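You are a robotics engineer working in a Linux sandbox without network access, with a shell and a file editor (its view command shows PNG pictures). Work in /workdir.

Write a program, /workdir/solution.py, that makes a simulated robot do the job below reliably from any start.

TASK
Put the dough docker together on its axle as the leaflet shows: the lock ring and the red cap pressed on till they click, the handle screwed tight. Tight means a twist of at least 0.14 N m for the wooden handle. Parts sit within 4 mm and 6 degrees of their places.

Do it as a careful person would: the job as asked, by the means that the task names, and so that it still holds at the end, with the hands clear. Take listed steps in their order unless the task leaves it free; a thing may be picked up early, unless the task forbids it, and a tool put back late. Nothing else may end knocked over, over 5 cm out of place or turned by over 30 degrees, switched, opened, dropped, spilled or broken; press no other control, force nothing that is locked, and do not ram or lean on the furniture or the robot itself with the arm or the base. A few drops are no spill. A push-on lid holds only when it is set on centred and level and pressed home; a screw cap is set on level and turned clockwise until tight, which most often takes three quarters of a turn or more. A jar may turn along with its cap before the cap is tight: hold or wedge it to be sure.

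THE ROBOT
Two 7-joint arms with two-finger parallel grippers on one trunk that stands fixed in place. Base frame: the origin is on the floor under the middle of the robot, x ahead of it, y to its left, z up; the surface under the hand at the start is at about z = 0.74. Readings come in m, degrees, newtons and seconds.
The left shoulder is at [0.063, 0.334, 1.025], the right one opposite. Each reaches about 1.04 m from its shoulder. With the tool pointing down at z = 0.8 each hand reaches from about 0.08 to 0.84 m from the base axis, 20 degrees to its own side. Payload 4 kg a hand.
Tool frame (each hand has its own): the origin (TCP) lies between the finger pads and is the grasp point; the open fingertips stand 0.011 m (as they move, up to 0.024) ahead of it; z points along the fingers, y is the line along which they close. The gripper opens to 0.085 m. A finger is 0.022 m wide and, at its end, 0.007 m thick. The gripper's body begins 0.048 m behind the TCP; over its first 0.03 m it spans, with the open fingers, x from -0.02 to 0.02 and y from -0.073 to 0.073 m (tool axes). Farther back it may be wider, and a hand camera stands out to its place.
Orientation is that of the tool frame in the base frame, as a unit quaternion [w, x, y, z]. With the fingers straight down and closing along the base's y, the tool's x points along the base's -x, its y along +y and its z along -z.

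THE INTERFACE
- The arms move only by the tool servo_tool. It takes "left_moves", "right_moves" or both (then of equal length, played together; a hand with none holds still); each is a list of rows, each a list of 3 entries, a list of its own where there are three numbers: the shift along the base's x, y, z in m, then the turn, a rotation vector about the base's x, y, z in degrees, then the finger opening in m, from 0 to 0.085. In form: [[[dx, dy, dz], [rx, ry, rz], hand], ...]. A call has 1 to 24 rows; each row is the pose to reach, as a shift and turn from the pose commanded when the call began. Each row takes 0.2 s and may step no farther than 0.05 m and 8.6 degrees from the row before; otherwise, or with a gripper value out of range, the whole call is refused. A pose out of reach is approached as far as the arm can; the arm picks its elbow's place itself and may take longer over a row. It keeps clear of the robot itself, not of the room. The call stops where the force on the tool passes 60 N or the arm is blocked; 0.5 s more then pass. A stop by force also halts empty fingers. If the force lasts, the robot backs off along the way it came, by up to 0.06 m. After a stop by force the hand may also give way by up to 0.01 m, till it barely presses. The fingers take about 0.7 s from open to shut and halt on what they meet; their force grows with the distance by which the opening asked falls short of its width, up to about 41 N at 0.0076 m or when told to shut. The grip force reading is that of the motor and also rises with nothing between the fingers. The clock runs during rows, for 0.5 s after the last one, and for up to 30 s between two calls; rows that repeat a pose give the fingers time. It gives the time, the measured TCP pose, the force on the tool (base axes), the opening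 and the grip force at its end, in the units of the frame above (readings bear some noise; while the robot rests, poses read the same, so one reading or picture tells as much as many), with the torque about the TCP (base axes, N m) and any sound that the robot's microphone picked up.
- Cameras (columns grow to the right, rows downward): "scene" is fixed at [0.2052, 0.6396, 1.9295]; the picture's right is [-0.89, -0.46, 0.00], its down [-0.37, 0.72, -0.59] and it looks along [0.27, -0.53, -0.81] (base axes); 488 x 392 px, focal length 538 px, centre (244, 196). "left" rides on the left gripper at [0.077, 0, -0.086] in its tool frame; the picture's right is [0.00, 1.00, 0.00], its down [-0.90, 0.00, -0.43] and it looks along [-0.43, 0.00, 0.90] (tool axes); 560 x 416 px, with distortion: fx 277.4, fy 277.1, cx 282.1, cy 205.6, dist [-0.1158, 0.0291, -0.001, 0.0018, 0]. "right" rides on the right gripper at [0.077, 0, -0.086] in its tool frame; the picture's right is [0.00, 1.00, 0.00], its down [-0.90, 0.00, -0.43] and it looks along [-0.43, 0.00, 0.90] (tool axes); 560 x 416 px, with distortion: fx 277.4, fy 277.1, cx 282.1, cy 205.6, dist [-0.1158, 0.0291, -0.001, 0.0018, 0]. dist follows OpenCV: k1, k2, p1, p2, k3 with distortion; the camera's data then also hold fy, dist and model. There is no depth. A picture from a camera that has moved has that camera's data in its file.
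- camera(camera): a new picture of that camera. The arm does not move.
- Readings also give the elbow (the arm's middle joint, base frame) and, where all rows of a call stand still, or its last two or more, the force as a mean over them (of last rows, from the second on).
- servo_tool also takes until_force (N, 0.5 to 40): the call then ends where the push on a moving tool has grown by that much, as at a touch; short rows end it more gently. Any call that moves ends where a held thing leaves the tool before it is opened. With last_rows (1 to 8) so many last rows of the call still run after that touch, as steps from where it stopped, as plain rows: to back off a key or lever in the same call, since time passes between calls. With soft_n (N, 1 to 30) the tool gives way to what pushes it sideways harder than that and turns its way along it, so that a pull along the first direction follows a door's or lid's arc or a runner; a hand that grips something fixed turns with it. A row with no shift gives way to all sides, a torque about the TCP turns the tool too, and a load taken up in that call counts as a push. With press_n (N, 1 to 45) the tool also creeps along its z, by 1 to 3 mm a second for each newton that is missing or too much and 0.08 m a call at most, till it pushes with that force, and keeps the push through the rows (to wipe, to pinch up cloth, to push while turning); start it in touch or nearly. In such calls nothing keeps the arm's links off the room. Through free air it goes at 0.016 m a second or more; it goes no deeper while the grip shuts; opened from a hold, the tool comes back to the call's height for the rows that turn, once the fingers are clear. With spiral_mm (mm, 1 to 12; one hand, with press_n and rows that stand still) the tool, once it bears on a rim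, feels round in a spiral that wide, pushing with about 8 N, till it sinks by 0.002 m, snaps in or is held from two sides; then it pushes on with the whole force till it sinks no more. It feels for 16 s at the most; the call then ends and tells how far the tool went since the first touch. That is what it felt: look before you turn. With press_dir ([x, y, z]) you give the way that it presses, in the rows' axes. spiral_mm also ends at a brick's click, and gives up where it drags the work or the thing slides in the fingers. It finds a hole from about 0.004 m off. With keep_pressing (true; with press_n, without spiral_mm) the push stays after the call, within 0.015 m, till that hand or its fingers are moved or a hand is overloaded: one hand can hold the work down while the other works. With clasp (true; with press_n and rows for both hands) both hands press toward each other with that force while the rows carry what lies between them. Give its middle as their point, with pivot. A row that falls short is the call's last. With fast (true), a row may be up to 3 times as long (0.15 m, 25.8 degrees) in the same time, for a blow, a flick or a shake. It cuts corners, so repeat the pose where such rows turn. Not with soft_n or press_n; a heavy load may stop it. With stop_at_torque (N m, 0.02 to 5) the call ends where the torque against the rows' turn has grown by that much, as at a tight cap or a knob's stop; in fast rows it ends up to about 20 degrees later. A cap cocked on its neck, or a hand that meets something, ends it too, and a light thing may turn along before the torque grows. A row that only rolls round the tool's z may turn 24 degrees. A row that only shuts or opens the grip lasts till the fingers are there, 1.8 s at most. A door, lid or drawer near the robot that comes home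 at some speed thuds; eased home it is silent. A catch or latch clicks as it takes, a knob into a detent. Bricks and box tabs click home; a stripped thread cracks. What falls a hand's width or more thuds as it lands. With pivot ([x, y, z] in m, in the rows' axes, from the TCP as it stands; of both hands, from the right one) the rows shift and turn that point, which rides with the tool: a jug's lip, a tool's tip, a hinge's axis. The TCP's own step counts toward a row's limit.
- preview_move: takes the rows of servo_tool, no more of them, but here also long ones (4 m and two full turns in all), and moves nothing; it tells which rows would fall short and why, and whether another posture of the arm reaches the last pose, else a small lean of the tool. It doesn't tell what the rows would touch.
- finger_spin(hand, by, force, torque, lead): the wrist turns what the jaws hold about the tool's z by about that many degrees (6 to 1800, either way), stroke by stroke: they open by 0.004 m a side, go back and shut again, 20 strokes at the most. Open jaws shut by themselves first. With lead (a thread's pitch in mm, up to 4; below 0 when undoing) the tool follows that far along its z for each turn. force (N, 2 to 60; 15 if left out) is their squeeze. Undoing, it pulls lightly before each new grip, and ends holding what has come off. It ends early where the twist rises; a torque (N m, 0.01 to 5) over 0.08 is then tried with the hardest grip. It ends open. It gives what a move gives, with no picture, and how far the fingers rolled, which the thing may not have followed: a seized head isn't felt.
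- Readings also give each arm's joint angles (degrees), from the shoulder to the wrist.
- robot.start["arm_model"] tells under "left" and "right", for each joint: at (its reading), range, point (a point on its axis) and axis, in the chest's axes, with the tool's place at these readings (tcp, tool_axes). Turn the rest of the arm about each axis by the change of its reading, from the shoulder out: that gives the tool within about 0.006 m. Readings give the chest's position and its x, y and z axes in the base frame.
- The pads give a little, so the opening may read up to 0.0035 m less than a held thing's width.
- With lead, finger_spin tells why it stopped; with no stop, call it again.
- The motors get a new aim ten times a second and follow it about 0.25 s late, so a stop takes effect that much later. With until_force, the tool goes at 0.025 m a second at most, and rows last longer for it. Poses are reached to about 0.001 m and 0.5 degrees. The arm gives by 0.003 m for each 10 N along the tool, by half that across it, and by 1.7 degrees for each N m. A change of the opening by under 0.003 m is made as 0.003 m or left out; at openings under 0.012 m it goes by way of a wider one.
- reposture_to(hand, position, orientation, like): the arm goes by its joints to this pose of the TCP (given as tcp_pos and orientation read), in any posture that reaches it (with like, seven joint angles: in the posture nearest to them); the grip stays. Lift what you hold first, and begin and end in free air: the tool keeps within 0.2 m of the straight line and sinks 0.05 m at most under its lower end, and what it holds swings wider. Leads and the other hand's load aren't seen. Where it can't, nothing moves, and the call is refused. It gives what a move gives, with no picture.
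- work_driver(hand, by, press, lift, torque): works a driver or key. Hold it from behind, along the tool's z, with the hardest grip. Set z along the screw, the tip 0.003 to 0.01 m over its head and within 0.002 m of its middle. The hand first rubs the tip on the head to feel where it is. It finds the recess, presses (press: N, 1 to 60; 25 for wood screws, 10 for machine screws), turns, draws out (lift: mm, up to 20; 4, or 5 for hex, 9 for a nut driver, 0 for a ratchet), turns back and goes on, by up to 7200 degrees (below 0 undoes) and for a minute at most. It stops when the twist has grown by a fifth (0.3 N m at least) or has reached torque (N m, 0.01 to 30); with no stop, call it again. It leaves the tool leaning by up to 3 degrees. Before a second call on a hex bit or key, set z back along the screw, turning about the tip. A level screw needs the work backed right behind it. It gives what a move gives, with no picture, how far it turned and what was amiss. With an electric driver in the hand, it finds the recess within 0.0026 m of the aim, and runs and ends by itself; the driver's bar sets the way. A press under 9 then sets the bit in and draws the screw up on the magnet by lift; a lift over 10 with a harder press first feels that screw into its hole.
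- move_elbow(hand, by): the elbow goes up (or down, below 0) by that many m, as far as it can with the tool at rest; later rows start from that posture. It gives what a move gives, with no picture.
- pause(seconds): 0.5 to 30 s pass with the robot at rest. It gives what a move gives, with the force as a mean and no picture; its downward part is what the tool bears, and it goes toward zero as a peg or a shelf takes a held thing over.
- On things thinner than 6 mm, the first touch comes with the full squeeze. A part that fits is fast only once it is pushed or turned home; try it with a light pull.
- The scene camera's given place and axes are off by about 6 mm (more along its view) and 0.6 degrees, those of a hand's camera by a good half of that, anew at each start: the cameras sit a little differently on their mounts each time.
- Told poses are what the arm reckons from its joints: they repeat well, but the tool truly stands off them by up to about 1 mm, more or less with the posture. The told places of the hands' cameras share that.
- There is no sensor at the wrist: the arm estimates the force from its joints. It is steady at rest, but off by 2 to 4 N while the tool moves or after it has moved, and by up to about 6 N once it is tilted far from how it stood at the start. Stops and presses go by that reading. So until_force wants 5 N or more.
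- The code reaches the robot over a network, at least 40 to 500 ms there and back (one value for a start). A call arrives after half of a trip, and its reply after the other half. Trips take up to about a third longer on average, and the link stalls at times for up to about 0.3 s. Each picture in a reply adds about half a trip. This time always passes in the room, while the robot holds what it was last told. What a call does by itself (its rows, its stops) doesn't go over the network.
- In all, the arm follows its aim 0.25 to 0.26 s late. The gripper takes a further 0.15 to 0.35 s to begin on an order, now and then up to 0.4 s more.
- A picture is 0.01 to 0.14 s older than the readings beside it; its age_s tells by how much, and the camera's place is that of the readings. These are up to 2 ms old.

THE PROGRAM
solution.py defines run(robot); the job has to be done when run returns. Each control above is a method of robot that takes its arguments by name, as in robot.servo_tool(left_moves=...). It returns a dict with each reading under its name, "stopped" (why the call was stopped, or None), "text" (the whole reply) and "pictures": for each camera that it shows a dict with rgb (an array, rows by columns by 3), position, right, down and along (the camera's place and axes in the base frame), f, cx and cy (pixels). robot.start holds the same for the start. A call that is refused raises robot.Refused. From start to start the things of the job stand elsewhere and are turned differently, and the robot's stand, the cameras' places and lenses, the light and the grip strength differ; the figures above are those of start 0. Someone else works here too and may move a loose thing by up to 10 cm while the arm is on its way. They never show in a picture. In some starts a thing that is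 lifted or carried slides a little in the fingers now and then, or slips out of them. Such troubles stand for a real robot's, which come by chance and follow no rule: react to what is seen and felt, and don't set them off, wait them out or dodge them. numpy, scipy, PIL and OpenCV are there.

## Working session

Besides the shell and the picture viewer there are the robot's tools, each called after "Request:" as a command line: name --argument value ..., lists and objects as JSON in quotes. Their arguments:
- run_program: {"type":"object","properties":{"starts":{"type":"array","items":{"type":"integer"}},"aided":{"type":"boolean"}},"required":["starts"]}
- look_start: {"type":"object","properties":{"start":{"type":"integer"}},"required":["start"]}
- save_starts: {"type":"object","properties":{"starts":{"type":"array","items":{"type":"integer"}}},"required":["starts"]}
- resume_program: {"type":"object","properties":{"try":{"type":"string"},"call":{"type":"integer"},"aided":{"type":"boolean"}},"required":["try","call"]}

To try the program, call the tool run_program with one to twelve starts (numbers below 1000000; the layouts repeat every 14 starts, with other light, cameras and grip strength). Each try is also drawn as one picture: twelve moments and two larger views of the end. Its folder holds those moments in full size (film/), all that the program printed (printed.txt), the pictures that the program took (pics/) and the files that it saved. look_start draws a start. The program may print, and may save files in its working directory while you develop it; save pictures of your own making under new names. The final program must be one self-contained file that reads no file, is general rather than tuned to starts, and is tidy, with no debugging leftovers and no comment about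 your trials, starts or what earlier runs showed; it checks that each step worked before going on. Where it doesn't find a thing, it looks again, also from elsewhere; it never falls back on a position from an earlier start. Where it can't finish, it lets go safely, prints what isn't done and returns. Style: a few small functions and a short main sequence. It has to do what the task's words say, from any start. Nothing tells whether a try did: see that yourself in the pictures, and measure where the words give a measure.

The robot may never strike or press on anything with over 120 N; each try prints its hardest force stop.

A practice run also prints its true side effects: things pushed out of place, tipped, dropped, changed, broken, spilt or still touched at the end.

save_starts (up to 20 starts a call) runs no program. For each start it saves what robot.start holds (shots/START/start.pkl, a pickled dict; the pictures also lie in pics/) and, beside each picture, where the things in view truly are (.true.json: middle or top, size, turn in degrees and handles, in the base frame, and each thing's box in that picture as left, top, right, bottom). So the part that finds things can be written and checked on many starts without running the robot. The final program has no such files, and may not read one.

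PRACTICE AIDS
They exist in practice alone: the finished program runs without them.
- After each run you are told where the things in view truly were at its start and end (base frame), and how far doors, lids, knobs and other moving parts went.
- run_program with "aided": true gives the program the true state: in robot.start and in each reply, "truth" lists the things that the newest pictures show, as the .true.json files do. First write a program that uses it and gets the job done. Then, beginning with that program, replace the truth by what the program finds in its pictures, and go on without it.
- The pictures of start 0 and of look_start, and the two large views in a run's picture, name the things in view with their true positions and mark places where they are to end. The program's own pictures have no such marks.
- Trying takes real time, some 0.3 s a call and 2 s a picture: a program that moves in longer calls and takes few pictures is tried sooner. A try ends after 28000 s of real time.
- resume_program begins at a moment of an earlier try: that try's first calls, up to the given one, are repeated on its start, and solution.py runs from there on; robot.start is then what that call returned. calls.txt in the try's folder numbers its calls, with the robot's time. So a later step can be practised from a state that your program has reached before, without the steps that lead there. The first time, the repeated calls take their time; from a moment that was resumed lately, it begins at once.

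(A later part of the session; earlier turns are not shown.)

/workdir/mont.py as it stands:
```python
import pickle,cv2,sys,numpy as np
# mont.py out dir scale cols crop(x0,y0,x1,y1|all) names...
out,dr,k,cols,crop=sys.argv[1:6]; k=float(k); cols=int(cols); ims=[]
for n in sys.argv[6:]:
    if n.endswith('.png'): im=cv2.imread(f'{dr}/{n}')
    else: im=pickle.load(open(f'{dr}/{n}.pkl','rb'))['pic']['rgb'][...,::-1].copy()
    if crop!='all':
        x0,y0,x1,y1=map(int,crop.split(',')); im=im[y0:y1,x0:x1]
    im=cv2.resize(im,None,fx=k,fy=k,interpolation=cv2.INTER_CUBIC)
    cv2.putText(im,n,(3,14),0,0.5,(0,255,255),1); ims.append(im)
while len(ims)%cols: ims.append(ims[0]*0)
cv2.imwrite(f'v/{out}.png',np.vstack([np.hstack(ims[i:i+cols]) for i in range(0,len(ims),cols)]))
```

View /workdir/v/a.png

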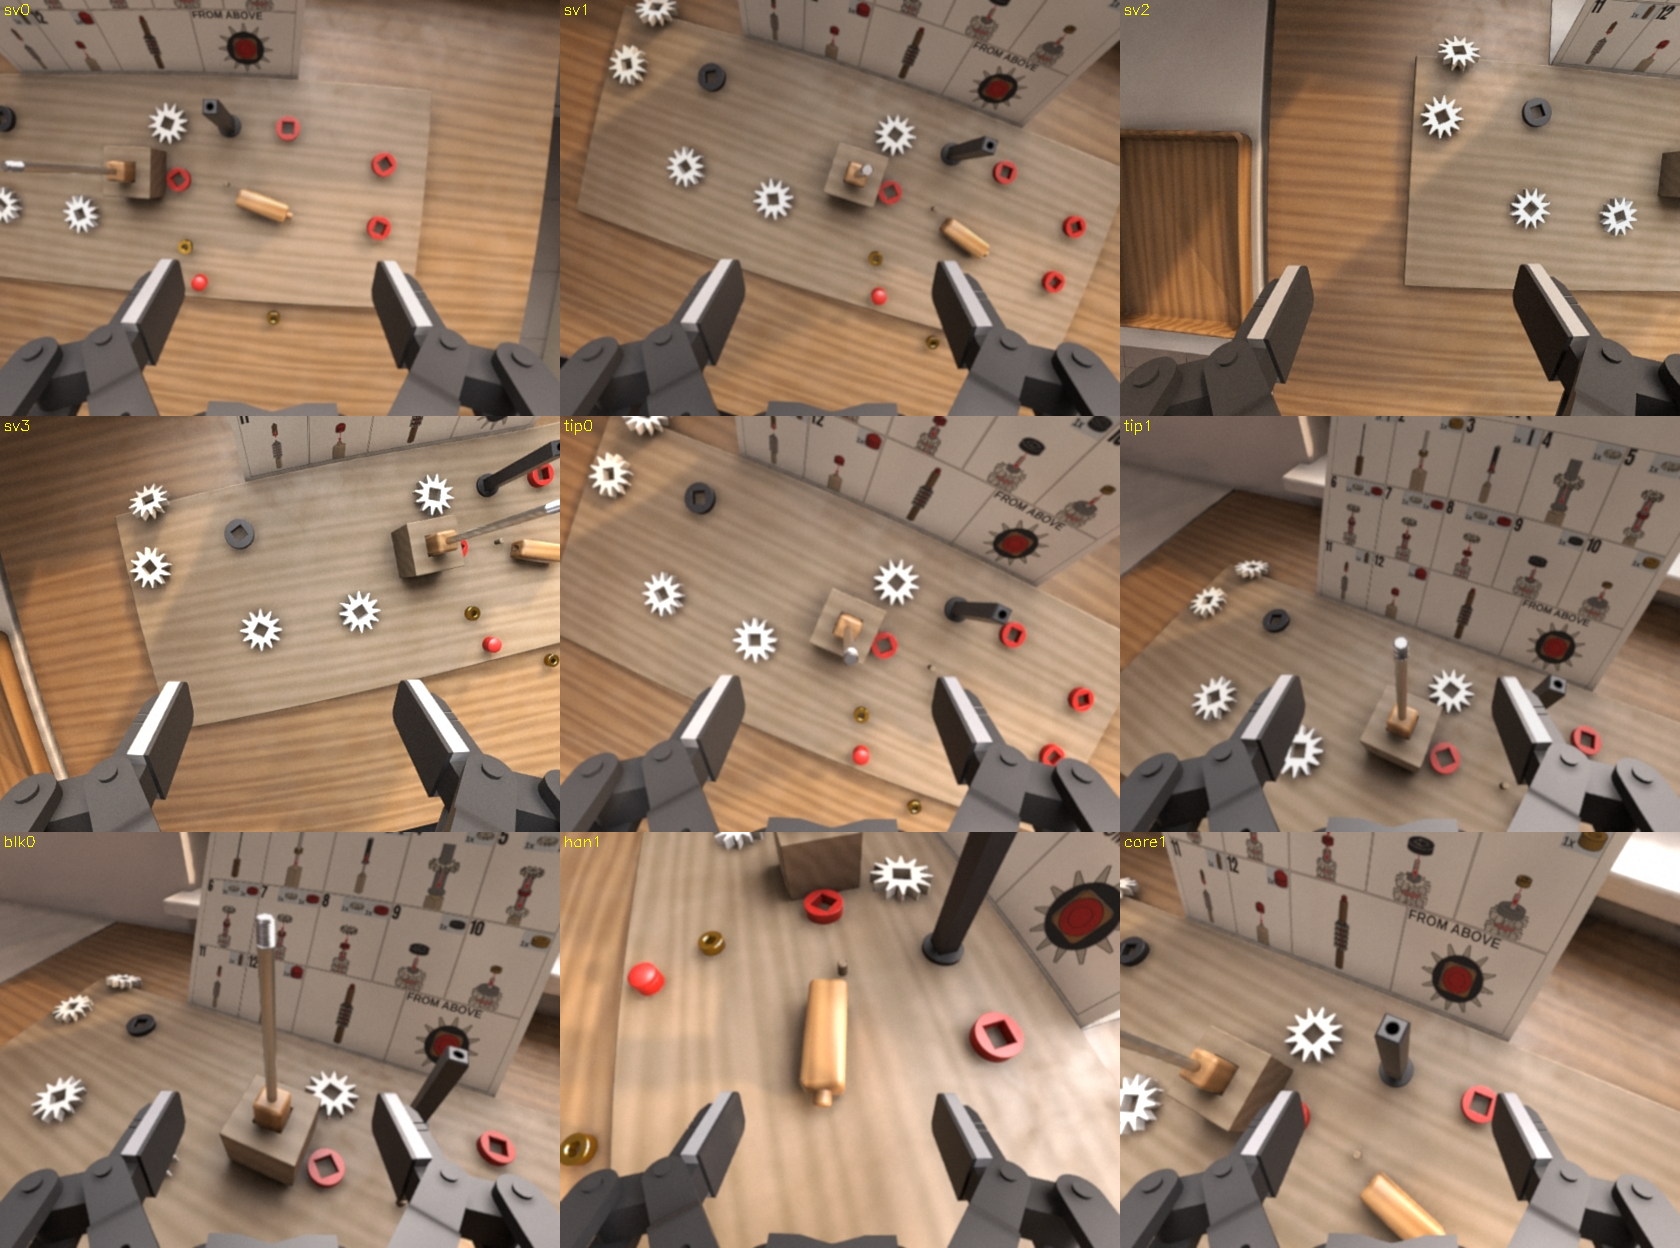

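View /workdir/v/b.png

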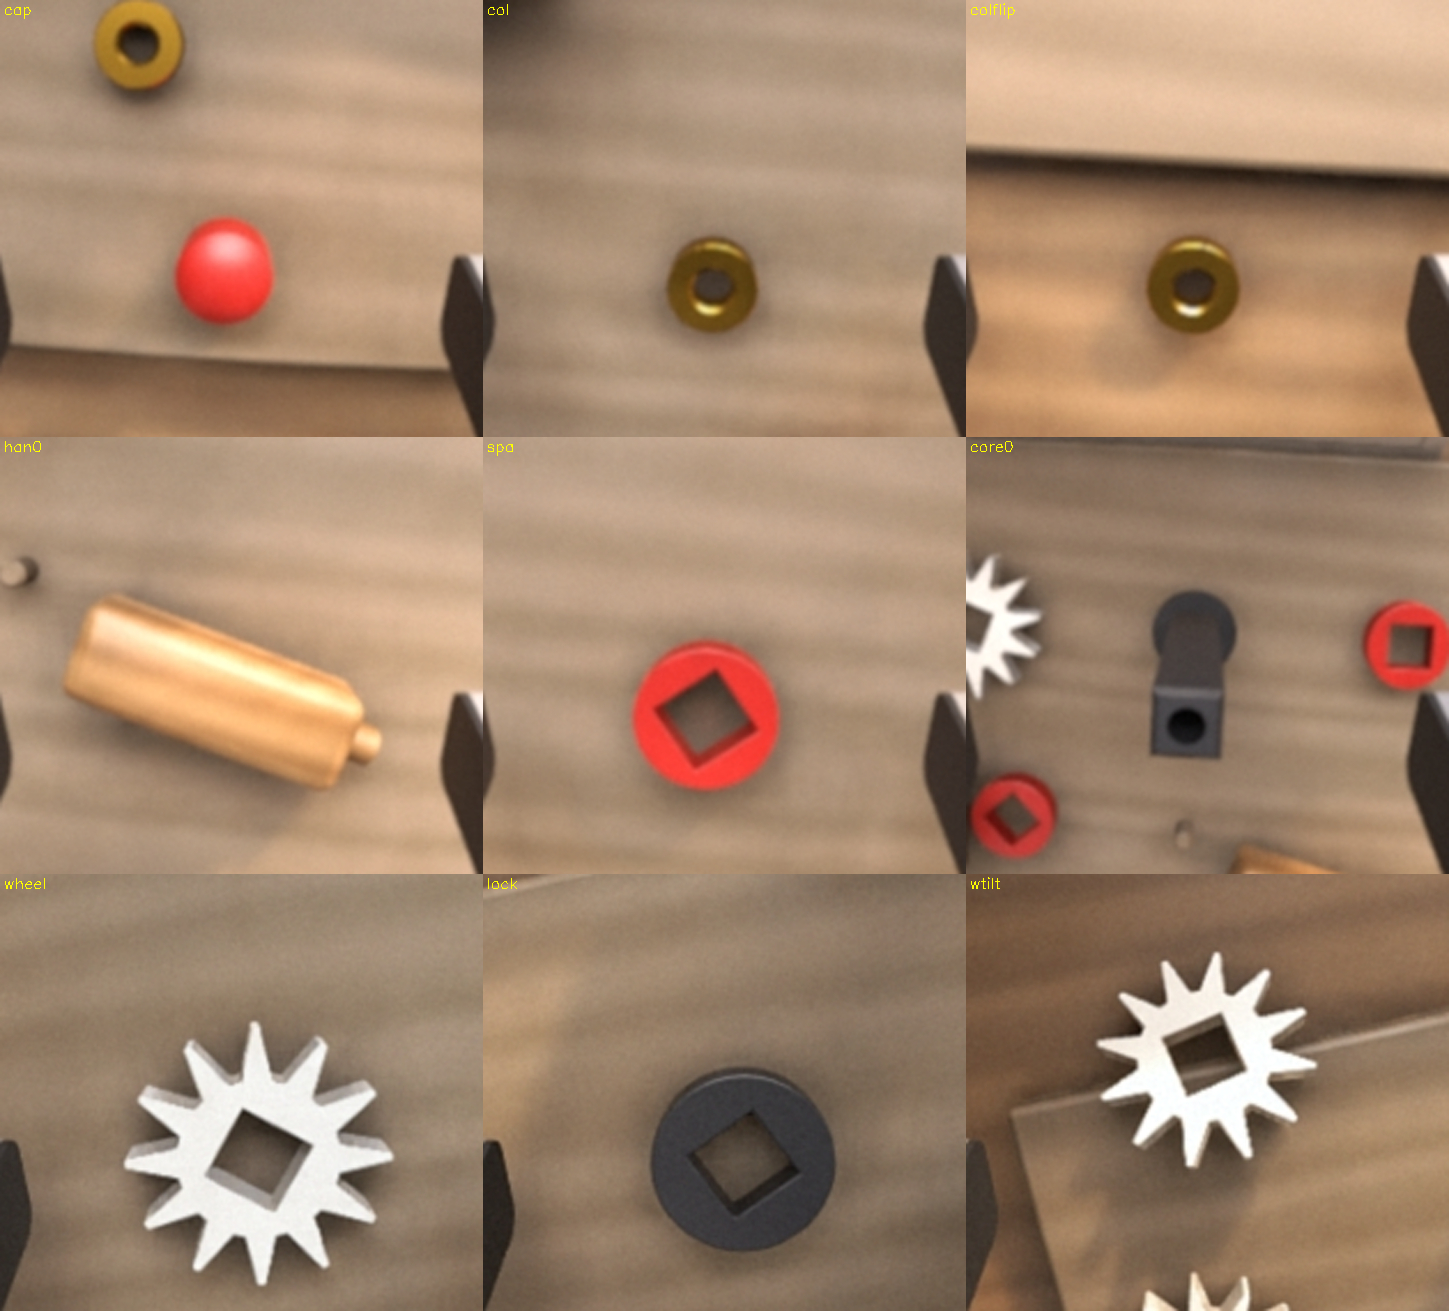

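```bash
cd /workdir; cat > lib1.py <<'E'
import numpy as np, cv2, pickle
from scipy.spatial.transform import Rotation as Rot
np.set_printoptions(precision=4,suppress=True,linewidth=200)
def Rq(q): return Rot.from_quat([q[1],q[2],q[3],q[0]])
def tool(az,tilt):
    return Rot.from_euler('z',az,degrees=True)*Rot.from_euler('y',-tilt,degrees=True)*Rot.from_matrix([[1,0,0],[0,-1,0],[0,0,-1]])
def tip(gap): return 0.0245-0.057*(1-np.sqrt(1-((gap/2-0.005)/0.057)**2))
class Arm:
    st=None
    def __init__(s,robot,h):
        s.r=robot;s.h=h;Arm.st=robot.start;s.gap=0.085 if s.get('finger_gap')>0.08 else (0 if s.get('grip_force')>10 else s.get('finger_gap')); s.cp=s.p; s.cR=s.R
    def get(s,k): return Arm.st[s.h+'_'+k]
    @property
    def p(s): return np.array(s.get('tcp_pos'))
    @property
    def R(s): return Rq(s.get('orientation'))
    def rows(s,rows,**kw):
        Arm.st=s.r.servo_tool(**{s.h+'_moves':[[[float(x) for x in a],[float(x) for x in b],float(c)] for a,b,c in rows]},**kw)
        s.cp=s.cp+rows[-1][0]; s.cR=Rot.from_rotvec(rows[-1][1],degrees=True)*s.cR
        if Arm.st['stopped'] or np.linalg.norm(s.cp-s.p)>0.004 or 'press_n' in kw: s.cp=s.p; s.cR=s.R
        return Arm.st
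    def go(s,p=None,R=None,gap=None,step=0.04,hold=0,**kw):
        if gap is not None: s.gap=gap
        p=s.cp if p is None else np.array(p,float); R=s.cR if R is None else R
        while True:
            d=p-s.cp; w=(R*s.cR.inv()).as_rotvec(degrees=True)
            n=max(1,int(np.ceil(max(np.linalg.norm(d)/step,np.linalg.norm(w)/8))))
            rows=[[d*min(i,n)/n,w*min(i,n)/n,s.gap] for i in range(1,min(n+hold,24)+1)]
            s.rows(rows,**kw)
            if n<=24 or Arm.st['stopped']: return Arm.st
    def by(s,d,**kw): return s.go(s.cp+np.array(d),**kw)
    def pic(s,name=None):
        r=s.r.camera(camera=s.h); p=r['pictures'][s.h]
        if name: pickle.dump(dict(pic=p,p=s.p,q=s.get('orientation'),gap=s.get('finger_gap'),truth=r.get('truth')),open(name+'.pkl','wb'))
        return p
    def say(s,t=''):
        print(t,'t',Arm.st['t'],'p',s.p,'err',(s.p-s.cp)*1000,'rerr',(s.R*s.cR.inv()).as_rotvec(degrees=True).round(2),'F',s.get('force'),'M',s.get('moment'),'gap',s.get('finger_gap'),s.get('grip_force'),Arm.st['stopped'] or '',{k:v for k,v in Arm.st.items() if not k.startswith(('left','right','chest')) and k not in('t','text','stopped','truth','pictures','arm_model')} or '')
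def truth(name,near=None):
    T=[t for t in Arm.st['truth'] if t['name']==name]
    if near is not None: T.sort(key=lambda t:np.linalg.norm(np.array(t['centre'][:2])-near[:2]))
    return T[0]
def grasp_pose(c,floor,width,az,tilt,xo=-0.002,clear=0.0015):
    R=tool(az,tilt); corner=R.apply([-0.011,0,tip(width)])
    u=np.array([np.cos(np.radians(az)),np.sin(np.radians(az)),0])
    h=corner@u-xo
    p=np.array([c[0],c[1],floor+clear-corner[2]])-u*h
    return p,R
E
cat lib1.py > solution.py; cat >> solution.py <<'E'
def run(robot):
    a=Arm(robot,'right'); l=Arm(robot,'left')
    l.go([0.35,0.4,1.05],tool(-60,0)); l.go([0.4,0.4,1.05],tool(0,20))
    a.go([0.4,-0.35,1.05],tool(60,0)); a.go([0.45,-0.35,1.05],tool(0,20))
    a.go([0.6,-0.15,1.03],tool(20,20)); a.say('arr')
    a.go(); a.say('again'); Arm.st=robot.pause(seconds=2); a.say('pause')
    for d in [[3e-4,0,0]]*3+[[-3e-4,0,0]]*3+[[0,3e-4,0]]*3+[[0,-3e-4,0]]*3+[[0,0,-1e-3]]*3+[[0,0,-0.01],[0,0,0.01],[0.01,0,0],[-0.01,0,0],[0,0.01,0],[0,-0.01,0]]:
        a.by(d); a.say(str(d))
    c=np.array([0.551,-0.163,0.756])
    p,R=grasp_pose(c,0.752,0.02,20,20,xo=-0.005)
    a.go(p+[0,0,0.1],R,gap=0.045); a.go(p+[0,0,0.02]); a.pic('pre'); a.go(p,step=0.01); a.say('down')
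    a.go(gap=0); a.say('shut'); a.pic('shut'); off=c-a.p
    a.by([0,0,0.23]); a.pic('up')
    T=np.array([0.656,-0.104,0.961+0.004])-off
    a.go(T+[-0.02,0,0.005]); a.pic('beside')
    a.go(T+[0,0,0.003]); a.pic('above')
    for dx,dy in [(0,0),(1,0),(-1,0),(0,1),(0,-1),(2,0),(-2,0),(0,2),(0,-2),(1,1),(-1,1),(-1,-1),(1,-1)]:
        a.go(T+[dx*1e-3,dy*1e-3,0.003]); a.say(f'over {dx} {dy}')
        a.by([0,0,-0.012],step=0.002,until_force=6); a.say('   down')
        print('   depth',(a.p-T)*1000)
        a.go(np.r_[a.cp[:2],T[2]+0.004])
    a.pic('end')
E
```

```text
(no output)
```

Request:
run_program --starts '[0]' --aided true

```text
start 0: the program ran to its end; ended at 90 s after 80 calls; force stops 0; side effects: dk collar2 is still touched; picture: runs/004_start0/film.png
truly, at the start (base frame, m): brass collar middle [0.439, -0.289, 0.744], turned -52.0 degrees; brass collar middle [0.551, -0.163, 0.756], turned -151.0 degrees; square core middle [0.72, -0.228, 0.805], turned -93.0 degrees; spiked wheel middle [0.723, -0.143, 0.757], turned -23.0 degrees; spacer ring middle [0.715, -0.308, 0.757], turned -93.0 degrees; spiked wheel middle [0.816, 0.231, 0.756], turned 10.0 degrees; spacer ring middle [0.581, -0.436, 0.757], turned 67.0 degrees; spiked wheel middle [0.729, 0.253, 0.757], turned 114.0 degrees; spacer ring middle [0.646, -0.157, 0.757], turned 39.0 degrees; spiked wheel middle [0.596, -0.004, 0.757], turned 21.0 degrees; spacer ring middle [0.669, -0.44, 0.757], turned -146.0 degrees; spiked wheel middle [0.608, 0.13, 0.757], turned -134.0 degrees; lock ring middle [0.739, 0.124, 0.756], turned 21.0 degrees; wooden handle middle [0.61, -0.278, 0.764], turned -111.0 degrees; handle cap middle [0.499, -0.182, 0.76], turned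 -86.0 degrees; docker axle middle [0.656, -0.104, 0.856], turned -93.0 degrees
truly, at the end (base frame, m): brass collar middle [0.439, -0.289, 0.744], turned -52.0 degrees; brass collar middle [0.656, -0.106, 0.969], turned -152.0 degrees; square core middle [0.72, -0.228, 0.805], turned -93.0 degrees; spiked wheel middle [0.723, -0.143, 0.757], turned -23.0 degrees; spacer ring middle [0.715, -0.308, 0.757], turned -93.0 degrees; spiked wheel middle [0.816, 0.23, 0.756], turned 10.0 degrees; spacer ring middle [0.581, -0.436, 0.757], turned 67.0 degrees; spiked wheel middle [0.729, 0.253, 0.757], turned 114.0 degrees; spacer ring middle [0.646, -0.157, 0.757], turned 39.0 degrees; spiked wheel middle [0.596, -0.004, 0.757], turned 21.0 degrees; spacer ring middle [0.669, -0.44, 0.757], turned -146.0 degrees; spiked wheel middle [0.608, 0.13, 0.757], turned -134.0 degrees; lock ring middle [0.739, 0.124, 0.756], turned 21.0 degrees; wooden handle middle [0.61, -0.278, 0.764], turned -111.0 degrees; handle cap middle [0.499, -0.182, 0.76], turned -86.0 degrees; docker axle middle [0.656, -0.105, 0.857], turned -93.0 degrees
.8 -0.2 -0.3]
over 0 2 t 69.3 p [ 0.6521 -0.1038  0.9923] err [-0.6 -0.5  0.2] rerr [0. 0. 0.] F [-0.1, -0.2, 1.1] M [0.03, 0.13, 0.04] gap 0.0194 40.6  
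   down t 71.2 p [ 0.6519 -0.1035  0.9802] err [-0.8 -0.2  0.1] rerr [0. 0. 0.] F [0.3, -0.1, 0.6] M [0.06, 0.14, 0.05] gap 0.0194 40.8  
   depth [-0.8  1.8 -8.9]
over 0 -2 t 72.8 p [ 0.6519 -0.1075  0.9921] err [-0.8 -0.2  0. ] rerr [ 0.02 -0.11 -0.  ] F [-0.1, 0.1, 1.2] M [0.01, 0.19, 0.08] gap 0.0194 40.0  
   down t 74.7 p [ 0.6525 -0.1065  0.9885] err [0. 0. 0.] rerr [0. 0. 0.] F [-1.0, 0.2, 0.1] M [0.12, 0.0, 0.0] gap 0.0194 41.0 stopped in row 7 (right hand): the force on the tool changed by as much as was asked; the commanded pose now lies on the row's line, as far along as the tool got {'stopped in row 7 (right hand)': "the force on the tool changed by as much as was asked; the commanded pose now lies on the row's line, as far along as the tool got"}
   depth [-0.2 -1.2 -0.6]
over 1 1 t 76.3 p [ 0.6537 -0.1053  0.9918] err [ 0.  -1.  -0.3] rerr [0. 0. 0.] F [-0.1, -0.3, 1.4] M [0.1, 0.15, 0.01] gap 0.0194 40.7  
   down t 78.2 p [ 0.6533 -0.1053  0.9797] err [-0.4 -1.  -0.4] rerr [0. 0. 0.] F [0.6, 0.0, 0.3] M [0.02, 0.19, -0.02] gap 0.0194 41.3  
   depth [ 0.6 -0.  -9.4]
over -1 1 t 79.8 p [ 0.6513 -0.1051  0.9929] err [-0.4 -0.8  0.8] rerr [ 0.02 -0.11 -0.  ] F [1.4, 0.3, -0.5] M [0.04, 0.22, -0.06] gap 0.0194 41.0  
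   down t 81.8 p [ 0.6517 -0.1053  0.9802] err [ 0.  -1.   0.1] rerr [0. 0. 0.] F [0.8, 0.3, 1.6] M [-0.01, 0.29, 0.09] gap 0.0194 41.0  
   depth [-1.  -0.  -8.9]
over -1 -1 t 83.3 p [ 0.6511 -0.1077  0.992 ] err [-0.6 -1.4 -0.1] rerr [0. 0. 0.] F [0.8, 0.0, -0.6] M [0.16, 0.28, 0.09] gap 0.0194 41.0  
   down t 85.0 p [ 0.6517 -0.107   0.989 ] err [0. 0. 0.] rerr [0. 0. 0.] F [-0.8, 0.7, 0.8] M [0.02, 0.02, 0.05] gap 0.0194 40.3 stopped in row 6 (right hand): the force on the tool changed by as much as was asked; the commanded pose now lies on the row's line, as far along as the tool got {'stopped in row 6 (right hand)': "the force on the tool changed by as much as was asked; the commanded pose now lies on the row's line, as far along as the tool got"}
   depth [-1.  -1.7 -0.1]
over 1 -1 t 86.6 p [ 0.6534 -0.106   0.992 ] err [-0.3  0.3 -0.1] rerr [0. 0. 0.] F [0.6, 1.5, 1.3] M [-0.17, 0.17, -0.08] gap 0.0194 40.6  
   down t 88.6 p [ 0.6537 -0.107   0.9795] err [ 0.  -0.7 -0.6] rerr [0. 0. 0.] F [0.7, 0.6, 0.8] M [-0.09, 0.21, 0.16] gap 0.0194 40.8  
   depth [ 1.  -1.7 -9.6]
```

```bash
cd /workdir; sed -E "s/stopped in row.*/STOP/" runs/004_start0/printed.txt | cut -c1-175 | head -54;  python3 mont.py b runs/004_start0 2.2 3 170,170,400,380 pre shut up beside above end
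```

```text
arr t 14.0 p [ 0.5997 -0.1498  1.0295] err [-0.3  0.2 -0.5] rerr [ 0.02  0.01 -0.23] F [-0.3, -1.0, 0.3] M [0.22, -0.04, -0.05] gap 0.0853 0.1  
again t 14.8 p [ 0.5997 -0.1499  1.0296] err [-0.3  0.1 -0.4] rerr [ 0.02  0.01 -0.23] F [0.1, -1.0, 0.4] M [0.21, 0.02, -0.04] gap 0.0853 0.0  
pause t 17.4 p [ 0.5997 -0.1499  1.0296] err [-0.3  0.1 -0.4] rerr [ 0.02  0.01 -0.23] F [0.1, -1.0, 0.4] M [0.22, 0.01, -0.05] gap 0.0853 0.1  
[0.0003, 0, 0] t 18.2 p [ 0.5997 -0.1499  1.0296] err [-0.6  0.1 -0.4] rerr [ 0.02  0.01 -0.23] F [0.1, -0.9, 0.3] M [0.2, 0.02, -0.05] gap 0.0853 0.1  
[0.0003, 0, 0] t 19.0 p [ 0.6009 -0.1505  1.0298] err [ 0.3 -0.5 -0.2] rerr [ 0.02  0.01 -0.23] F [0.6, -0.5, 1.0] M [0.1, 0.16, -0.07] gap 0.0853 0.1  
[0.0003, 0, 0] t 19.7 p [ 0.6009 -0.1505  1.03  ] err [ 0.  -0.5  0. ] rerr [ 0.02  0.01 -0.23] F [0.5, -0.7, 1.1] M [0.12, 0.15, -0.06] gap 0.0853 0.0  
[-0.0003, 0, 0] t 20.5 p [ 0.6009 -0.1505  1.03  ] err [ 0.3 -0.5  0. ] rerr [ 0.02  0.01 -0.23] F [0.6, -0.6, 1.1] M [0.12, 0.16, -0.06] gap 0.0853 0.1  
[-0.0003, 0, 0] t 21.3 p [ 0.6009 -0.1505  1.0299] err [ 0.6 -0.5 -0.1] rerr [ 0.02  0.01 -0.23] F [0.7, -0.6, 1.1] M [0.12, 0.18, -0.06] gap 0.0853 0.1  
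[-0.0003, 0, 0] t 22.1 p [ 0.5996 -0.15    1.0298] err [-0.4  0.  -0.2] rerr [ 0.02  0.01 -0.23] F [0.7, -1.1, 0.9] M [0.24, 0.13, -0.06] gap 0.0853 0.1  
[0, 0.0003, 0] t 22.9 p [ 0.5996 -0.15    1.0296] err [-0.4 -0.3 -0.4] rerr [ 0.02  0.01 -0.23] F [0.6, -1.1, 0.9] M [0.24, 0.12, -0.07] gap 0.0853 0.3  
[0, 0.0003, 0] t 23.6 p [ 0.5997 -0.1501  1.0296] err [-0.3 -0.7 -0.4] rerr [ 0.02  0.01 -0.23] F [0.6, -1.0, 0.9] M [0.24, 0.12, -0.07] gap 0.0853 0.1  
[0, 0.0003, 0] t 24.4 p [ 0.5997 -0.1501  1.0297] err [-0.3 -1.  -0.3] rerr [ 0.02  0.01 -0.23] F [0.6, -1.1, 1.0] M [0.25, 0.12, -0.07] gap 0.0853 0.2  
[0, -0.0003, 0] t 25.2 p [ 0.5996 -0.1501  1.0296] err [-0.4 -0.7 -0.4] rerr [ 0.02  0.01 -0.23] F [0.5, -1.2, 0.9] M [0.26, 0.11, -0.06] gap 0.0853 0.1  
[0, -0.0003, 0] t 26.0 p [ 0.5997 -0.1501  1.0296] err [-0.3 -0.4 -0.4] rerr [ 0.02  0.01 -0.23] F [0.4, -1.1, 0.9] M [0.24, 0.1, -0.07] gap 0.0853 0.0  
[0, -0.0003, 0] t 26.8 p [ 0.5996 -0.1501  1.0296] err [-0.4 -0.1 -0.4] rerr [ 0.02  0.01 -0.23] F [0.6, -1.0, 1.0] M [0.23, 0.13, -0.08] gap 0.0853 0.1  
[0, 0, -0.001] t 27.5 p [ 0.5997 -0.15    1.0286] err [-0.3  0.  -0.4] rerr [ 0.02  0.01 -0.23] F [0.5, -1.6, 0.9] M [0.28, 0.1, 0.0] gap 0.0853 0.0  
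[0, 0, -0.001] t 28.3 p [ 0.5997 -0.15    1.0276] err [-0.3  0.  -0.4] rerr [ 0.02  0.01 -0.23] F [0.2, -0.5, 0.7] M [0.09, 0.08, -0.03] gap 0.0853 0.0  
[0, 0, -0.001] t 29.1 p [ 0.5995 -0.1501  1.0266] err [-0.5 -0.1 -0.4] rerr [ 0.02  0.01 -0.23] F [0.8, -0.3, 1.1] M [0.01, 0.17, 0.02] gap 0.0853 0.1  
[0, 0, -0.01] t 29.9 p [ 0.5998 -0.1496  1.0169] err [-0.2  0.4 -0.1] rerr [ 0.02  0.01 -0.23] F [1.6, -0.7, 1.2] M [0.12, 0.24, 0.05] gap 0.0853 0.1  
[0, 0, 0.01] t 30.9 p [ 0.5993 -0.1504  1.0268] err [-0.7 -0.4 -0.2] rerr [ 0.09 -0.09  0.12] F [1.2, -0.2, 0.8] M [-0.02, 0.33, -0.08] gap 0.0853 0.1  
[0.01, 0, 0] t 31.6 p [ 0.6099 -0.15    1.0272] err [-0.1  0.   0.2] rerr [0.05 0.01 0.23] F [-0.3, -0.7, 1.2] M [0.0, -0.02, -0.11] gap 0.0853 0.1  
[-0.01, 0, 0] t 32.4 p [ 0.5997 -0.1503  1.026 ] err [-0.3 -0.3 -1. ] rerr [ 0.09 -0.09  0.12] F [0.9, -0.5, 0.2] M [0.17, 0.13, 0.0] gap 0.0853 0.1  
[0, 0.01, 0] t 33.2 p [ 0.6002 -0.1403  1.0265] err [ 0.2 -0.3 -0.5] rerr [-0.06 -0.01  0.22] F [2.2, -0.9, 1.0] M [0.05, 0.33, 0.0] gap 0.0853 0.0  
[0, -0.01, 0] t 34.0 p [ 0.6    -0.1501  1.0264] err [ 0.  -0.1 -0.6] rerr [ 0.08 -0.12  0.25] F [0.9, 0.4, 1.0] M [-0.09, 0.32, 0.08] gap 0.0853 0.1  
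down t 37.6 p [ 0.5476 -0.1639  0.7799] err [-0.6113  0.115  -0.1782] rerr [0.07 0.02 0.12] F [1.1, -0.6, 0.7] M [0.12, 0.17, 0.05] gap 0.0454 0.1  
shut t 39.5 p [ 0.5477 -0.1643  0.7801] err [-0.5113 -0.285   0.0218] rerr [0.05 0.01 0.23] F [0.7, 0.2, 0.0] M [0.0, 0.09, 0.03] gap 0.0194 41.1  
over 0 0 t 44.7 p [ 0.6524 -0.1056  0.9916] err [-0.3 -0.3 -0.5] rerr [0.05 0.01 0.23] F [1.5, -0.3, 1.4] M [-0.02, 0.22, 0.02] gap 0.0194 40.7  
   down t 46.7 p [ 0.6524 -0.1056  0.9799] err [-0.3 -0.3 -0.2] rerr [0.05 0.01 0.23] F [1.9, -1.2, 0.5] M [0.13, 0.3, 0.24] gap 0.0194 40.9  
   depth [-0.3 -0.3 -9.2]
over 1 0 t 48.2 p [ 0.6538 -0.1052  0.9915] err [ 0.1  0.1 -0.6] rerr [0.05 0.01 0.23] F [1.2, -0.8, 0.2] M [0.1, 0.12, 0.05] gap 0.0194 40.6  
   down t 50.2 p [ 0.6532 -0.1054  0.9801] err [-0.5 -0.1  0. ] rerr [0.05 0.01 0.23] F [1.6, 0.1, 0.3] M [0.07, 0.24, 0.17] gap 0.0194 40.6  
   depth [ 0.5 -0.1 -9. ]
over -1 0 t 51.8 p [ 0.6518 -0.1052  0.9919] err [ 0.1  0.1 -0.2] rerr [0.05 0.01 0.23] F [0.6, -0.8, -0.6] M [0.24, 0.1, 0.02] gap 0.0194 41.1  
   down t 53.8 p [ 0.6515 -0.106   0.9801] err [-0.2 -0.7  0. ] rerr [0.05 0.01 0.23] F [0.3, 1.0, 1.3] M [-0.03, 0.16, 0.02] gap 0.0194 40.6  
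   depth [-1.2 -0.7 -9. ]
over 0 1 t 55.3 p [ 0.6523 -0.104   0.992 ] err [-0.4  0.3 -0.1] rerr [0.05 0.01 0.23] F [0.4, -0.4, 1.0] M [0.17, 0.08, 0.03] gap 0.0194 41.4  
   down t 57.2 p [ 0.6529 -0.1042  0.988 ] err [0. 0. 0.] rerr [0. 0. 0.] F [0.8, 0.2, 1.0] M [0.06, 0.29, 0.04] gap 0.0194 40.4 STOP
   depth [ 0.2  1.1 -1.1]
over 0 -1 t 58.7 p [ 0.6525 -0.1074  0.9929] err [-0.2 -1.1  0.8] rerr [-0.19  0.44 -0.03] F [1.5, 0.7, 0.7] M [-0.06, 0.32, 0.1] gap 0.0194 40.9  
   down t 60.7 p [ 0.6521 -0.107   0.981 ] err [-0.6 -0.7  0.9] rerr [-0.28  0.43 -0.16] F [1.4, -1.0, 1.5] M [0.15, 0.35, 0.09] gap 0.0194 41.1  
   depth [-0.6 -1.7 -8.1]
over 2 0 t 62.3 p [ 0.6544 -0.1058  0.9928] err [-0.3 -0.5  0.7] rerr [-0.19  0.44 -0.03] F [2.5, -0.7, 1.6] M [0.08, 0.46, 0.08] gap 0.0194 40.6  
   down t 64.2 p [ 0.6547 -0.1059  0.9802] err [ 0.  -0.6  0.1] rerr [-0.28  0.43 -0.16] F [0.2, 0.4, 1.8] M [-0.08, 0.19, 0.15] gap 0.0194 40.9  
   depth [ 2.  -0.6 -8.9]
over -2 0 t 65.8 p [ 0.6502 -0.1062  0.9929] err [-0.5 -0.9  0.8] rerr [-0.28  0.43 -0.16] F [0.3, 0.1, 0.3] M [-0.01, 0.08, 0.03] gap 0.0194 40.4  
   down t 67.7 p [ 0.6509 -0.1055  0.9888] err [0. 0. 0.] rerr [0. 0. 0.] F [0.8, -0.3, 0.9] M [0.07, 0.17, 0.1] gap 0.0194 40.6 STOP
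   depth [-1.8 -0.2 -0.3]
over 0 2 t 69.3 p [ 0.6521 -0.1038  0.9923] err [-0.6 -0.5  0.2] rerr [0. 0. 0.] F [-0.1, -0.2, 1.1] M [0.03, 0.13, 0.04] gap 0.0194 40.6  
   down t 71.2 p [ 0.6519 -0.1035  0.9802] err [-0.8 -0.2  0.1] rerr [0. 0. 0.] F [0.3, -0.1, 0.6] M [0.06, 0.14, 0.05] gap 0.0194 40.8  
   depth [-0.8  1.8 -8.9]
over 0 -2 t 72.8 p [ 0.6519 -0.1075  0.9921] err [-0.8 -0.2  0. ] rerr [ 0.02 -0.11 -0.  ] F [-0.1, 0.1, 1.2] M [0.01, 0.19, 0.08] gap 0.0194 40.0  
   down t 74.7 p [ 0.6525 -0.1065  0.9885] err [0. 0. 0.] rerr [0. 0. 0.] F [-1.0, 0.2, 0.1] M [0.12, 0.0, 0.0] gap 0.0194 41.0 STOP
   depth [-0.2 -1.2 -0.6]
over 1 1 t 76.3 p [ 0.6537 -0.1053  0.9918] err [ 0.  -1.  -0.3] rerr [0. 0. 0.] F [-0.1, -0.3, 1.4] M [0.1, 0.15, 0.01] gap 0.0194 40.7  
```

View /workdir/v/b.png

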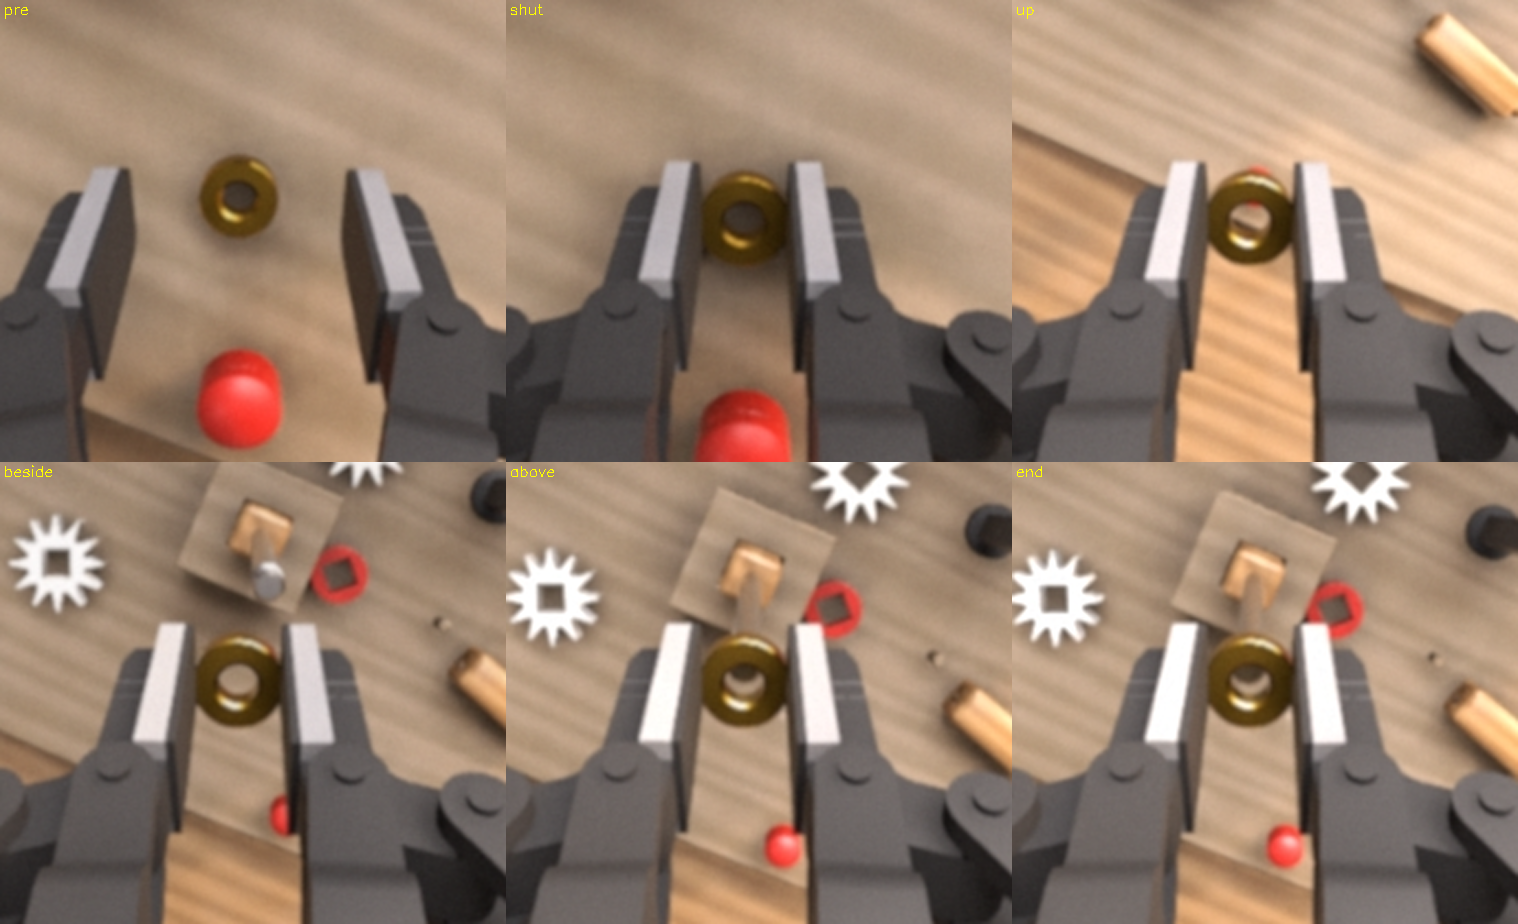

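```bash
cd /workdir; cat >> lib1.py <<'E'
def wrap(a,m): return (a+m/2)%m-m/2
def brief():
    st=Arm.st
    return [l for l in st['text'].split('\n') if not l.startswith(('left','right','chest','t:','truth'))]
def show(name,near=None):
    t=truth(name,near); print('   truth',name,t['centre'],t['yaw'],t['tilt'],t['foot_top_z'])
AX=np.array([0.639,-0.065,0.961])
def pick(a,name,near,width,h,az,tilt=20,xo=-0.004,floor=0.752,open_=0.02):
    t=truth(name,np.array(near)); c=np.array(t['centre'])
    p,R=grasp_pose(c,floor,width,az,tilt,xo=xo)
    a.go(np.r_[a.cp[:2],1.02]); a.go(np.r_[p[:2],1.02],R,gap=min(0.085,width+open_)); a.go(p+[0,0,0.02]); a.go(p,step=0.01)
    a.go(gap=0); a.say('shut '+name)
    off=a.R.inv().apply(np.r_[c[:2],0.752]-a.p)
    a.go(np.r_[a.cp[:2],a.cp[2]+0.27])
    return off,t['yaw']-az
def thread(a,off,az,z0,z1,tag,tilt=20,release=True,width=0.03):
    R=tool(az,tilt); o=R.apply(off)
    t=truth('docker axle'); 
    T=AX-o
    a.go(T+[0,0,0.03],R); u=np.array([np.cos(np.radians(az)),np.sin(np.radians(az)),0])
    a.go(T+[0,0,0.006]-u*0.04); a.pic(tag+'_beside'); a.go(T+[0,0,0.006]); a.pic(tag+'_above')
    for k in range(3):
        a.go(np.r_[a.cp[:2],z1-o[2]],step=0.005,until_force=6); a.say(f'{tag} down bottom={a.p[2]+o[2]:.4f}')
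        if not Arm.st['stopped'] or a.p[2]+o[2]<z0-0.006: break
        a.rows([[[0,0,0],[0,0,0],0]]*2,press_n=8,spiral_mm=3,press_dir=[0,0,-1]); a.say(f'{tag} spiral bottom={a.p[2]+o[2]:.4f}')
    if release:
        a.go(gap=min(0.085,width+0.012)); a.say('open'); a.pic(tag+'_open')
        a.go(np.r_[a.cp[:2],1.03])
def home(a): a.go([0.45,0.35 if a.h=='left' else -0.38,1.03],tool(0,20))
E
sed -i "s/Arm.st\['stopped'\] or '',{k:v/(Arm.st['stopped'] or '')[:90],{k:v/; s/('left','right','chest')) and k not in/('left','right','chest','stopped')) and k not in/" lib1.py
cat lib1.py > solution.py; cat >> solution.py <<'E'
def run(robot):
    a=Arm(robot,'right'); l=Arm(robot,'left')
    l.go([0.35,0.4,1.05],tool(-60,0)); home(l)
    a.go([0.4,-0.35,1.05],tool(60,0)); home(a)
    off,_=pick(a,'brass collar',[0.5,-0.37],0.02,0.008,0)
    thread(a,off,25,0.961,0.885,'c1',width=0.02); show('brass collar',AX)
    off,dy=pick(a,'square core',[0.72,-0.22],0.016,0.105,43-90+0,floor=0.752+0.07,open_=0.03) if 0 else pick(a,'square core',[0.72,-0.22],0.016,0.105,43,floor=0.752+0.075,open_=0.03,xo=-0.002)
    a.go([0.65,-0.15,1.09])
    R=tool(0,20); o=R.apply(off); T=AX-o
    a.go(T+[0,0,0.02],R); a.pic('core_above'); a.say('core above')
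    a.go(T+[0,0,0.004])
    for k in range(3):
        a.go(np.r_[a.cp[:2],0.82-o[2]],step=0.008,until_force=6); a.say(f'core down bottom={a.p[2]+o[2]:.4f}')
        if not Arm.st['stopped'] or a.p[2]+o[2]<0.95: break
        a.rows([[[0,0,0],[0,0,0],0]]*2,press_n=8,spiral_mm=3,press_dir=[0,0,-1]); a.say(f'spiral bottom={a.p[2]+o[2]:.4f}')
    a.go(gap=0.04); a.pic('core_open'); a.go(np.r_[a.cp[:2],1.02]); a.pic('core_up'); show('square core'); show('docker axle')
    home(a)
    off,dy=pick(l,'spiked wheel',[0.61,0.09],0.055,0.01,125-135,xo=0.0)
    cy=truth('square core')['yaw']
    thread(l,off,-30+wrap(cy-dy+30,90),0.935,0.87,'w1',width=0.056); show('spiked wheel',AX); show('square core'); home(l)
    off,dy=pick(a,'spacer ring',[0.56,-0.41],0.032,0.01,0)
    cy=truth('square core')['yaw']
    thread(a,off,25+wrap(cy-dy-25,90),0.935,0.875,'s1',width=0.032); show('spacer ring',AX); show('square core'); home(a)
E
```

```text
(no output)
```

Request:
run_program --starts '[1]' --aided true

```text
start 1: the program ran to its end; ended at 174 s after 72 calls; force stops 0; side effects: none; picture: runs/005_start1/film.png
truly, at the start (base frame, m): brass collar middle [0.502, -0.376, 0.756], turned -139.0 degrees; brass collar middle [0.503, -0.208, 0.756], turned -109.0 degrees; square core middle [0.723, -0.221, 0.805], turned -137.0 degrees; spiked wheel middle [0.727, -0.004, 0.757], turned -57.0 degrees; spacer ring middle [0.587, -0.08, 0.757], turned -10.0 degrees; spiked wheel middle [0.713, 0.157, 0.757], turned -92.0 degrees; spacer ring middle [0.565, -0.415, 0.757], turned -142.0 degrees; spiked wheel middle [0.76, 0.264, 0.757], turned 127.0 degrees; spacer ring middle [0.661, -0.23, 0.757], turned -109.0 degrees; spiked wheel middle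 [0.614, 0.089, 0.757], turned 125.0 degrees; spacer ring middle [0.694, -0.339, 0.757], turned -51.0 degrees; spiked wheel middle [0.617, 0.2, 0.757], turned -93.0 degrees; lock ring middle [0.604, 0.304, 0.756], turned 74.0 degrees; wooden handle middle [0.572, -0.232, 0.764], turned 34.0 degrees; handle cap middle [0.516, -0.102, 0.76], turned -161.0 degrees; docker axle middle [0.639, -0.065, 0.856], turned -92.0 degrees
truly, at the end (base frame, m): brass collar middle [0.638, -0.065, 0.831], turned -119.0 degrees; brass collar middle [0.503, -0.208, 0.756], turned -109.0 degrees; square core middle [0.725, -0.062, 0.764], turned -93.0 degrees; spiked wheel middle [0.727, -0.004, 0.757], turned -57.0 degrees; spacer ring middle [0.587, -0.08, 0.757], turned -10.0 degrees; spiked wheel middle [0.713, 0.157, 0.757], turned -92.0 degrees; spacer ring middle [0.641, -0.068, 0.849], turned -98.0 degrees; spiked wheel middle [0.76, 0.264, 0.757], turned 127.0 degrees; spacer ring middle [0.661, -0.23, 0.757], turned -109.0 degrees; spiked wheel middle [0.64, -0.068, 0.838], turned 77.0 degrees; spacer ring middle [0.694, -0.339, 0.757], turned -51.0 degrees; spiked wheel middle [0.617, 0.2, 0.757], turned -93.0 degrees; lock ring middle [0.604, 0.304, 0.756], turned 74.0 degrees; wooden handle middle [0.572, -0.232, 0.764], turned 34.0 degrees; handle cap middle [0.516, -0.102, 0.76], turned -161.0 degrees; docker axle middle [0.638, -0.065, 0.856], turned -93.0 degrees
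647] err [0. 0. 0.] rerr [0. 0. 0.] F [0.3, -0.2, 8.1] M [0.0, 0.62, 0.0] gap 0.016 40.4  {'the right tool went since the first touch': [0.0022, 0.0002, 0.0001]}
core down bottom=0.9612 t 68.8 p [ 0.6418 -0.0648  1.0647] err [0. 0. 0.] rerr [0. 0. 0.] F [0.6, -0.7, 2.2] M [0.11, 0.4, 0.01] gap 0.016 41.3 stopped in row 2 (right hand): the force on the tool changed by as much as was asked; the  
spiral bottom=0.9612 t 86.2 p [ 0.6439 -0.0649  1.0647] err [0. 0. 0.] rerr [0. 0. 0.] F [0.6, -0.7, 8.7] M [0.31, 0.5, 0.2] gap 0.016 40.5  {'the right tool went since the first touch': [0.0022, -0.0003, 0.0001]}
core down bottom=0.9612 t 87.4 p [ 0.6441 -0.0648  1.0647] err [0. 0. 0.] rerr [0. 0. 0.] F [1.1, 0.3, 2.7] M [0.08, 0.42, 0.14] gap 0.016 40.8 stopped in row 2 (right hand): the force on the tool changed by as much as was asked; the  
spiral bottom=0.9614 t 104.7 p [ 0.6463 -0.0645  1.0649] err [0. 0. 0.] rerr [0. 0. 0.] F [1.6, -1.5, 9.1] M [0.32, 0.95, 0.01] gap 0.016 40.9  {'the right tool went since the first touch': [0.0023, 0.0, 0.0001]}
   truth square core [0.725, -0.062, 0.764] -93.0 94 [0.745, 0.783]
   truth docker axle [0.638, -0.065, 0.856] -92.0 0 [0.752, 0.961]
shut spiked wheel t 122.0 p [0.6177 0.088  0.7761] err [ 0.2135 -0.3852  0.1649] rerr [ 0.13 -0.01  0.  ] F [0.5, -1.4, -1.4] M [0.1, 0.08, -0.08] gap 0.0544 41.2  
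w1 down bottom=0.8879 t 135.4 p [ 0.6424 -0.0686  0.912 ] err [0. 0. 0.] rerr [0. 0. 0.] F [0.1, 0.1, 0.3] M [0.01, 0.1, -0.08] gap 0.0544 40.7 stopped in row 19 (left hand): the force on the tool changed by as much as was asked; the  
open t 136.7 p [ 0.641  -0.0688  0.9119] err [-1.4 -0.2 -0.1] rerr [ 0.51  0.27 -0.08] F [1.3, 0.1, -0.2] M [0.06, 0.28, -0.14] gap 0.068 0.0  
   truth spiked wheel [0.64, -0.069, 0.838] 77.0 23 [0.818, 0.858]
   truth square core [0.725, -0.062, 0.764] -93.0 94 [0.745, 0.783]
shut spacer ring t 151.2 p [ 0.5635 -0.4154  0.7799] err [ 0.1764 -0.4     0.6222] rerr [ 0.15 -0.04 -0.21] F [1.5, -1.3, 0.9] M [0.45, 0.4, 0.13] gap 0.0317 40.8  
s1 down bottom=0.8754 t 166.3 p [ 0.6384 -0.067   0.9033] err [ 0.1219 -0.6649  0.3981] rerr [ 0.04 -0.11  0.06] F [2.0, -2.5, 1.1] M [0.46, 0.41, 0.25] gap 0.0317 41.0  
open t 167.6 p [ 0.6383 -0.067   0.9033] err [ 0.0219 -0.6649  0.3981] rerr [ 0.04 -0.11  0.06] F [2.0, -2.4, 1.3] M [0.44, 0.4, 0.25] gap 0.0445 0.2  
   truth spacer ring [0.641, -0.068, 0.849] -98.0 23 [0.835, 0.862]
   truth square core [0.725, -0.062, 0.764] -93.0 94 [0.745, 0.783]
```

```bash
cd /workdir; cut -c1-215 runs/005_start1/printed.txt | head -9;  python3 mont.py b runs/005_start1 1.8 3 140,130,430,380 c1_open core_above core_open w1_beside w1_above w1_open s1_beside s1_above s1_open
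```

```text
shut brass collar t 19.8 p [ 0.5002 -0.3756  0.7802] err [0.1677 0.4    0.1218] rerr [-0.09 -0.15 -0.13] F [2.3, -0.9, 1.6] M [0.22, 0.5, 0.19] gap 0.0187 40.9  
c1 down bottom=0.8852 t 31.7 p [ 0.6376 -0.0658  0.9134] err [ 0.3138 -0.3872  0.1948] rerr [-0.05 -0.07 -0.02] F [1.3, -1.5, 1.9] M [0.28, 0.32, 0.25] gap 0.0187 40.7  
open t 33.0 p [ 0.6375 -0.0659  0.9134] err [ 0.2138 -0.4872  0.1948] rerr [-0.05 -0.07 -0.02] F [1.2, -1.1, 2.1] M [0.24, 0.31, 0.25] gap 0.032 0.1  
   truth brass collar [0.638, -0.066, 0.831] -120.0 0 [0.827, 0.835]
shut square core t 42.2 p [ 0.7229 -0.2209  0.8555] err [-0.0884  0.1108  0.2895] rerr [ 0.13  0.14 -0.1 ] F [0.3, -0.4, 1.3] M [0.12, 0.39, -0.01] gap 0.016 41.0  
core above t 47.5 p [ 0.6391 -0.0641  1.0846] err [0.123  0.4184 0.101 ] rerr [-0.25 -0.15  0.07] F [0.5, -1.3, 1.9] M [0.34, 0.4, 0.25] gap 0.016 41.1  
core down bottom=0.9611 t 50.3 p [ 0.6393 -0.0638  1.0646] err [0. 0. 0.] rerr [0. 0. 0.] F [0.5, -1.2, 2.2] M [0.23, 0.29, 0.28] gap 0.016 41.2 stopped in row 2 (right hand): the force on the tool changed by as muc
spiral bottom=0.9612 t 67.6 p [ 0.6415 -0.0645  1.0647] err [0. 0. 0.] rerr [0. 0. 0.] F [0.3, -0.2, 8.1] M [0.0, 0.62, 0.0] gap 0.016 40.4  {'the right tool went since the first touch': [0.0022, 0.0002, 0.0001]}
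core down bottom=0.9612 t 68.8 p [ 0.6418 -0.0648  1.0647] err [0. 0. 0.] rerr [0. 0. 0.] F [0.6, -0.7, 2.2] M [0.11, 0.4, 0.01] gap 0.016 41.3 stopped in row 2 (right hand): the force on the tool changed by as much
```

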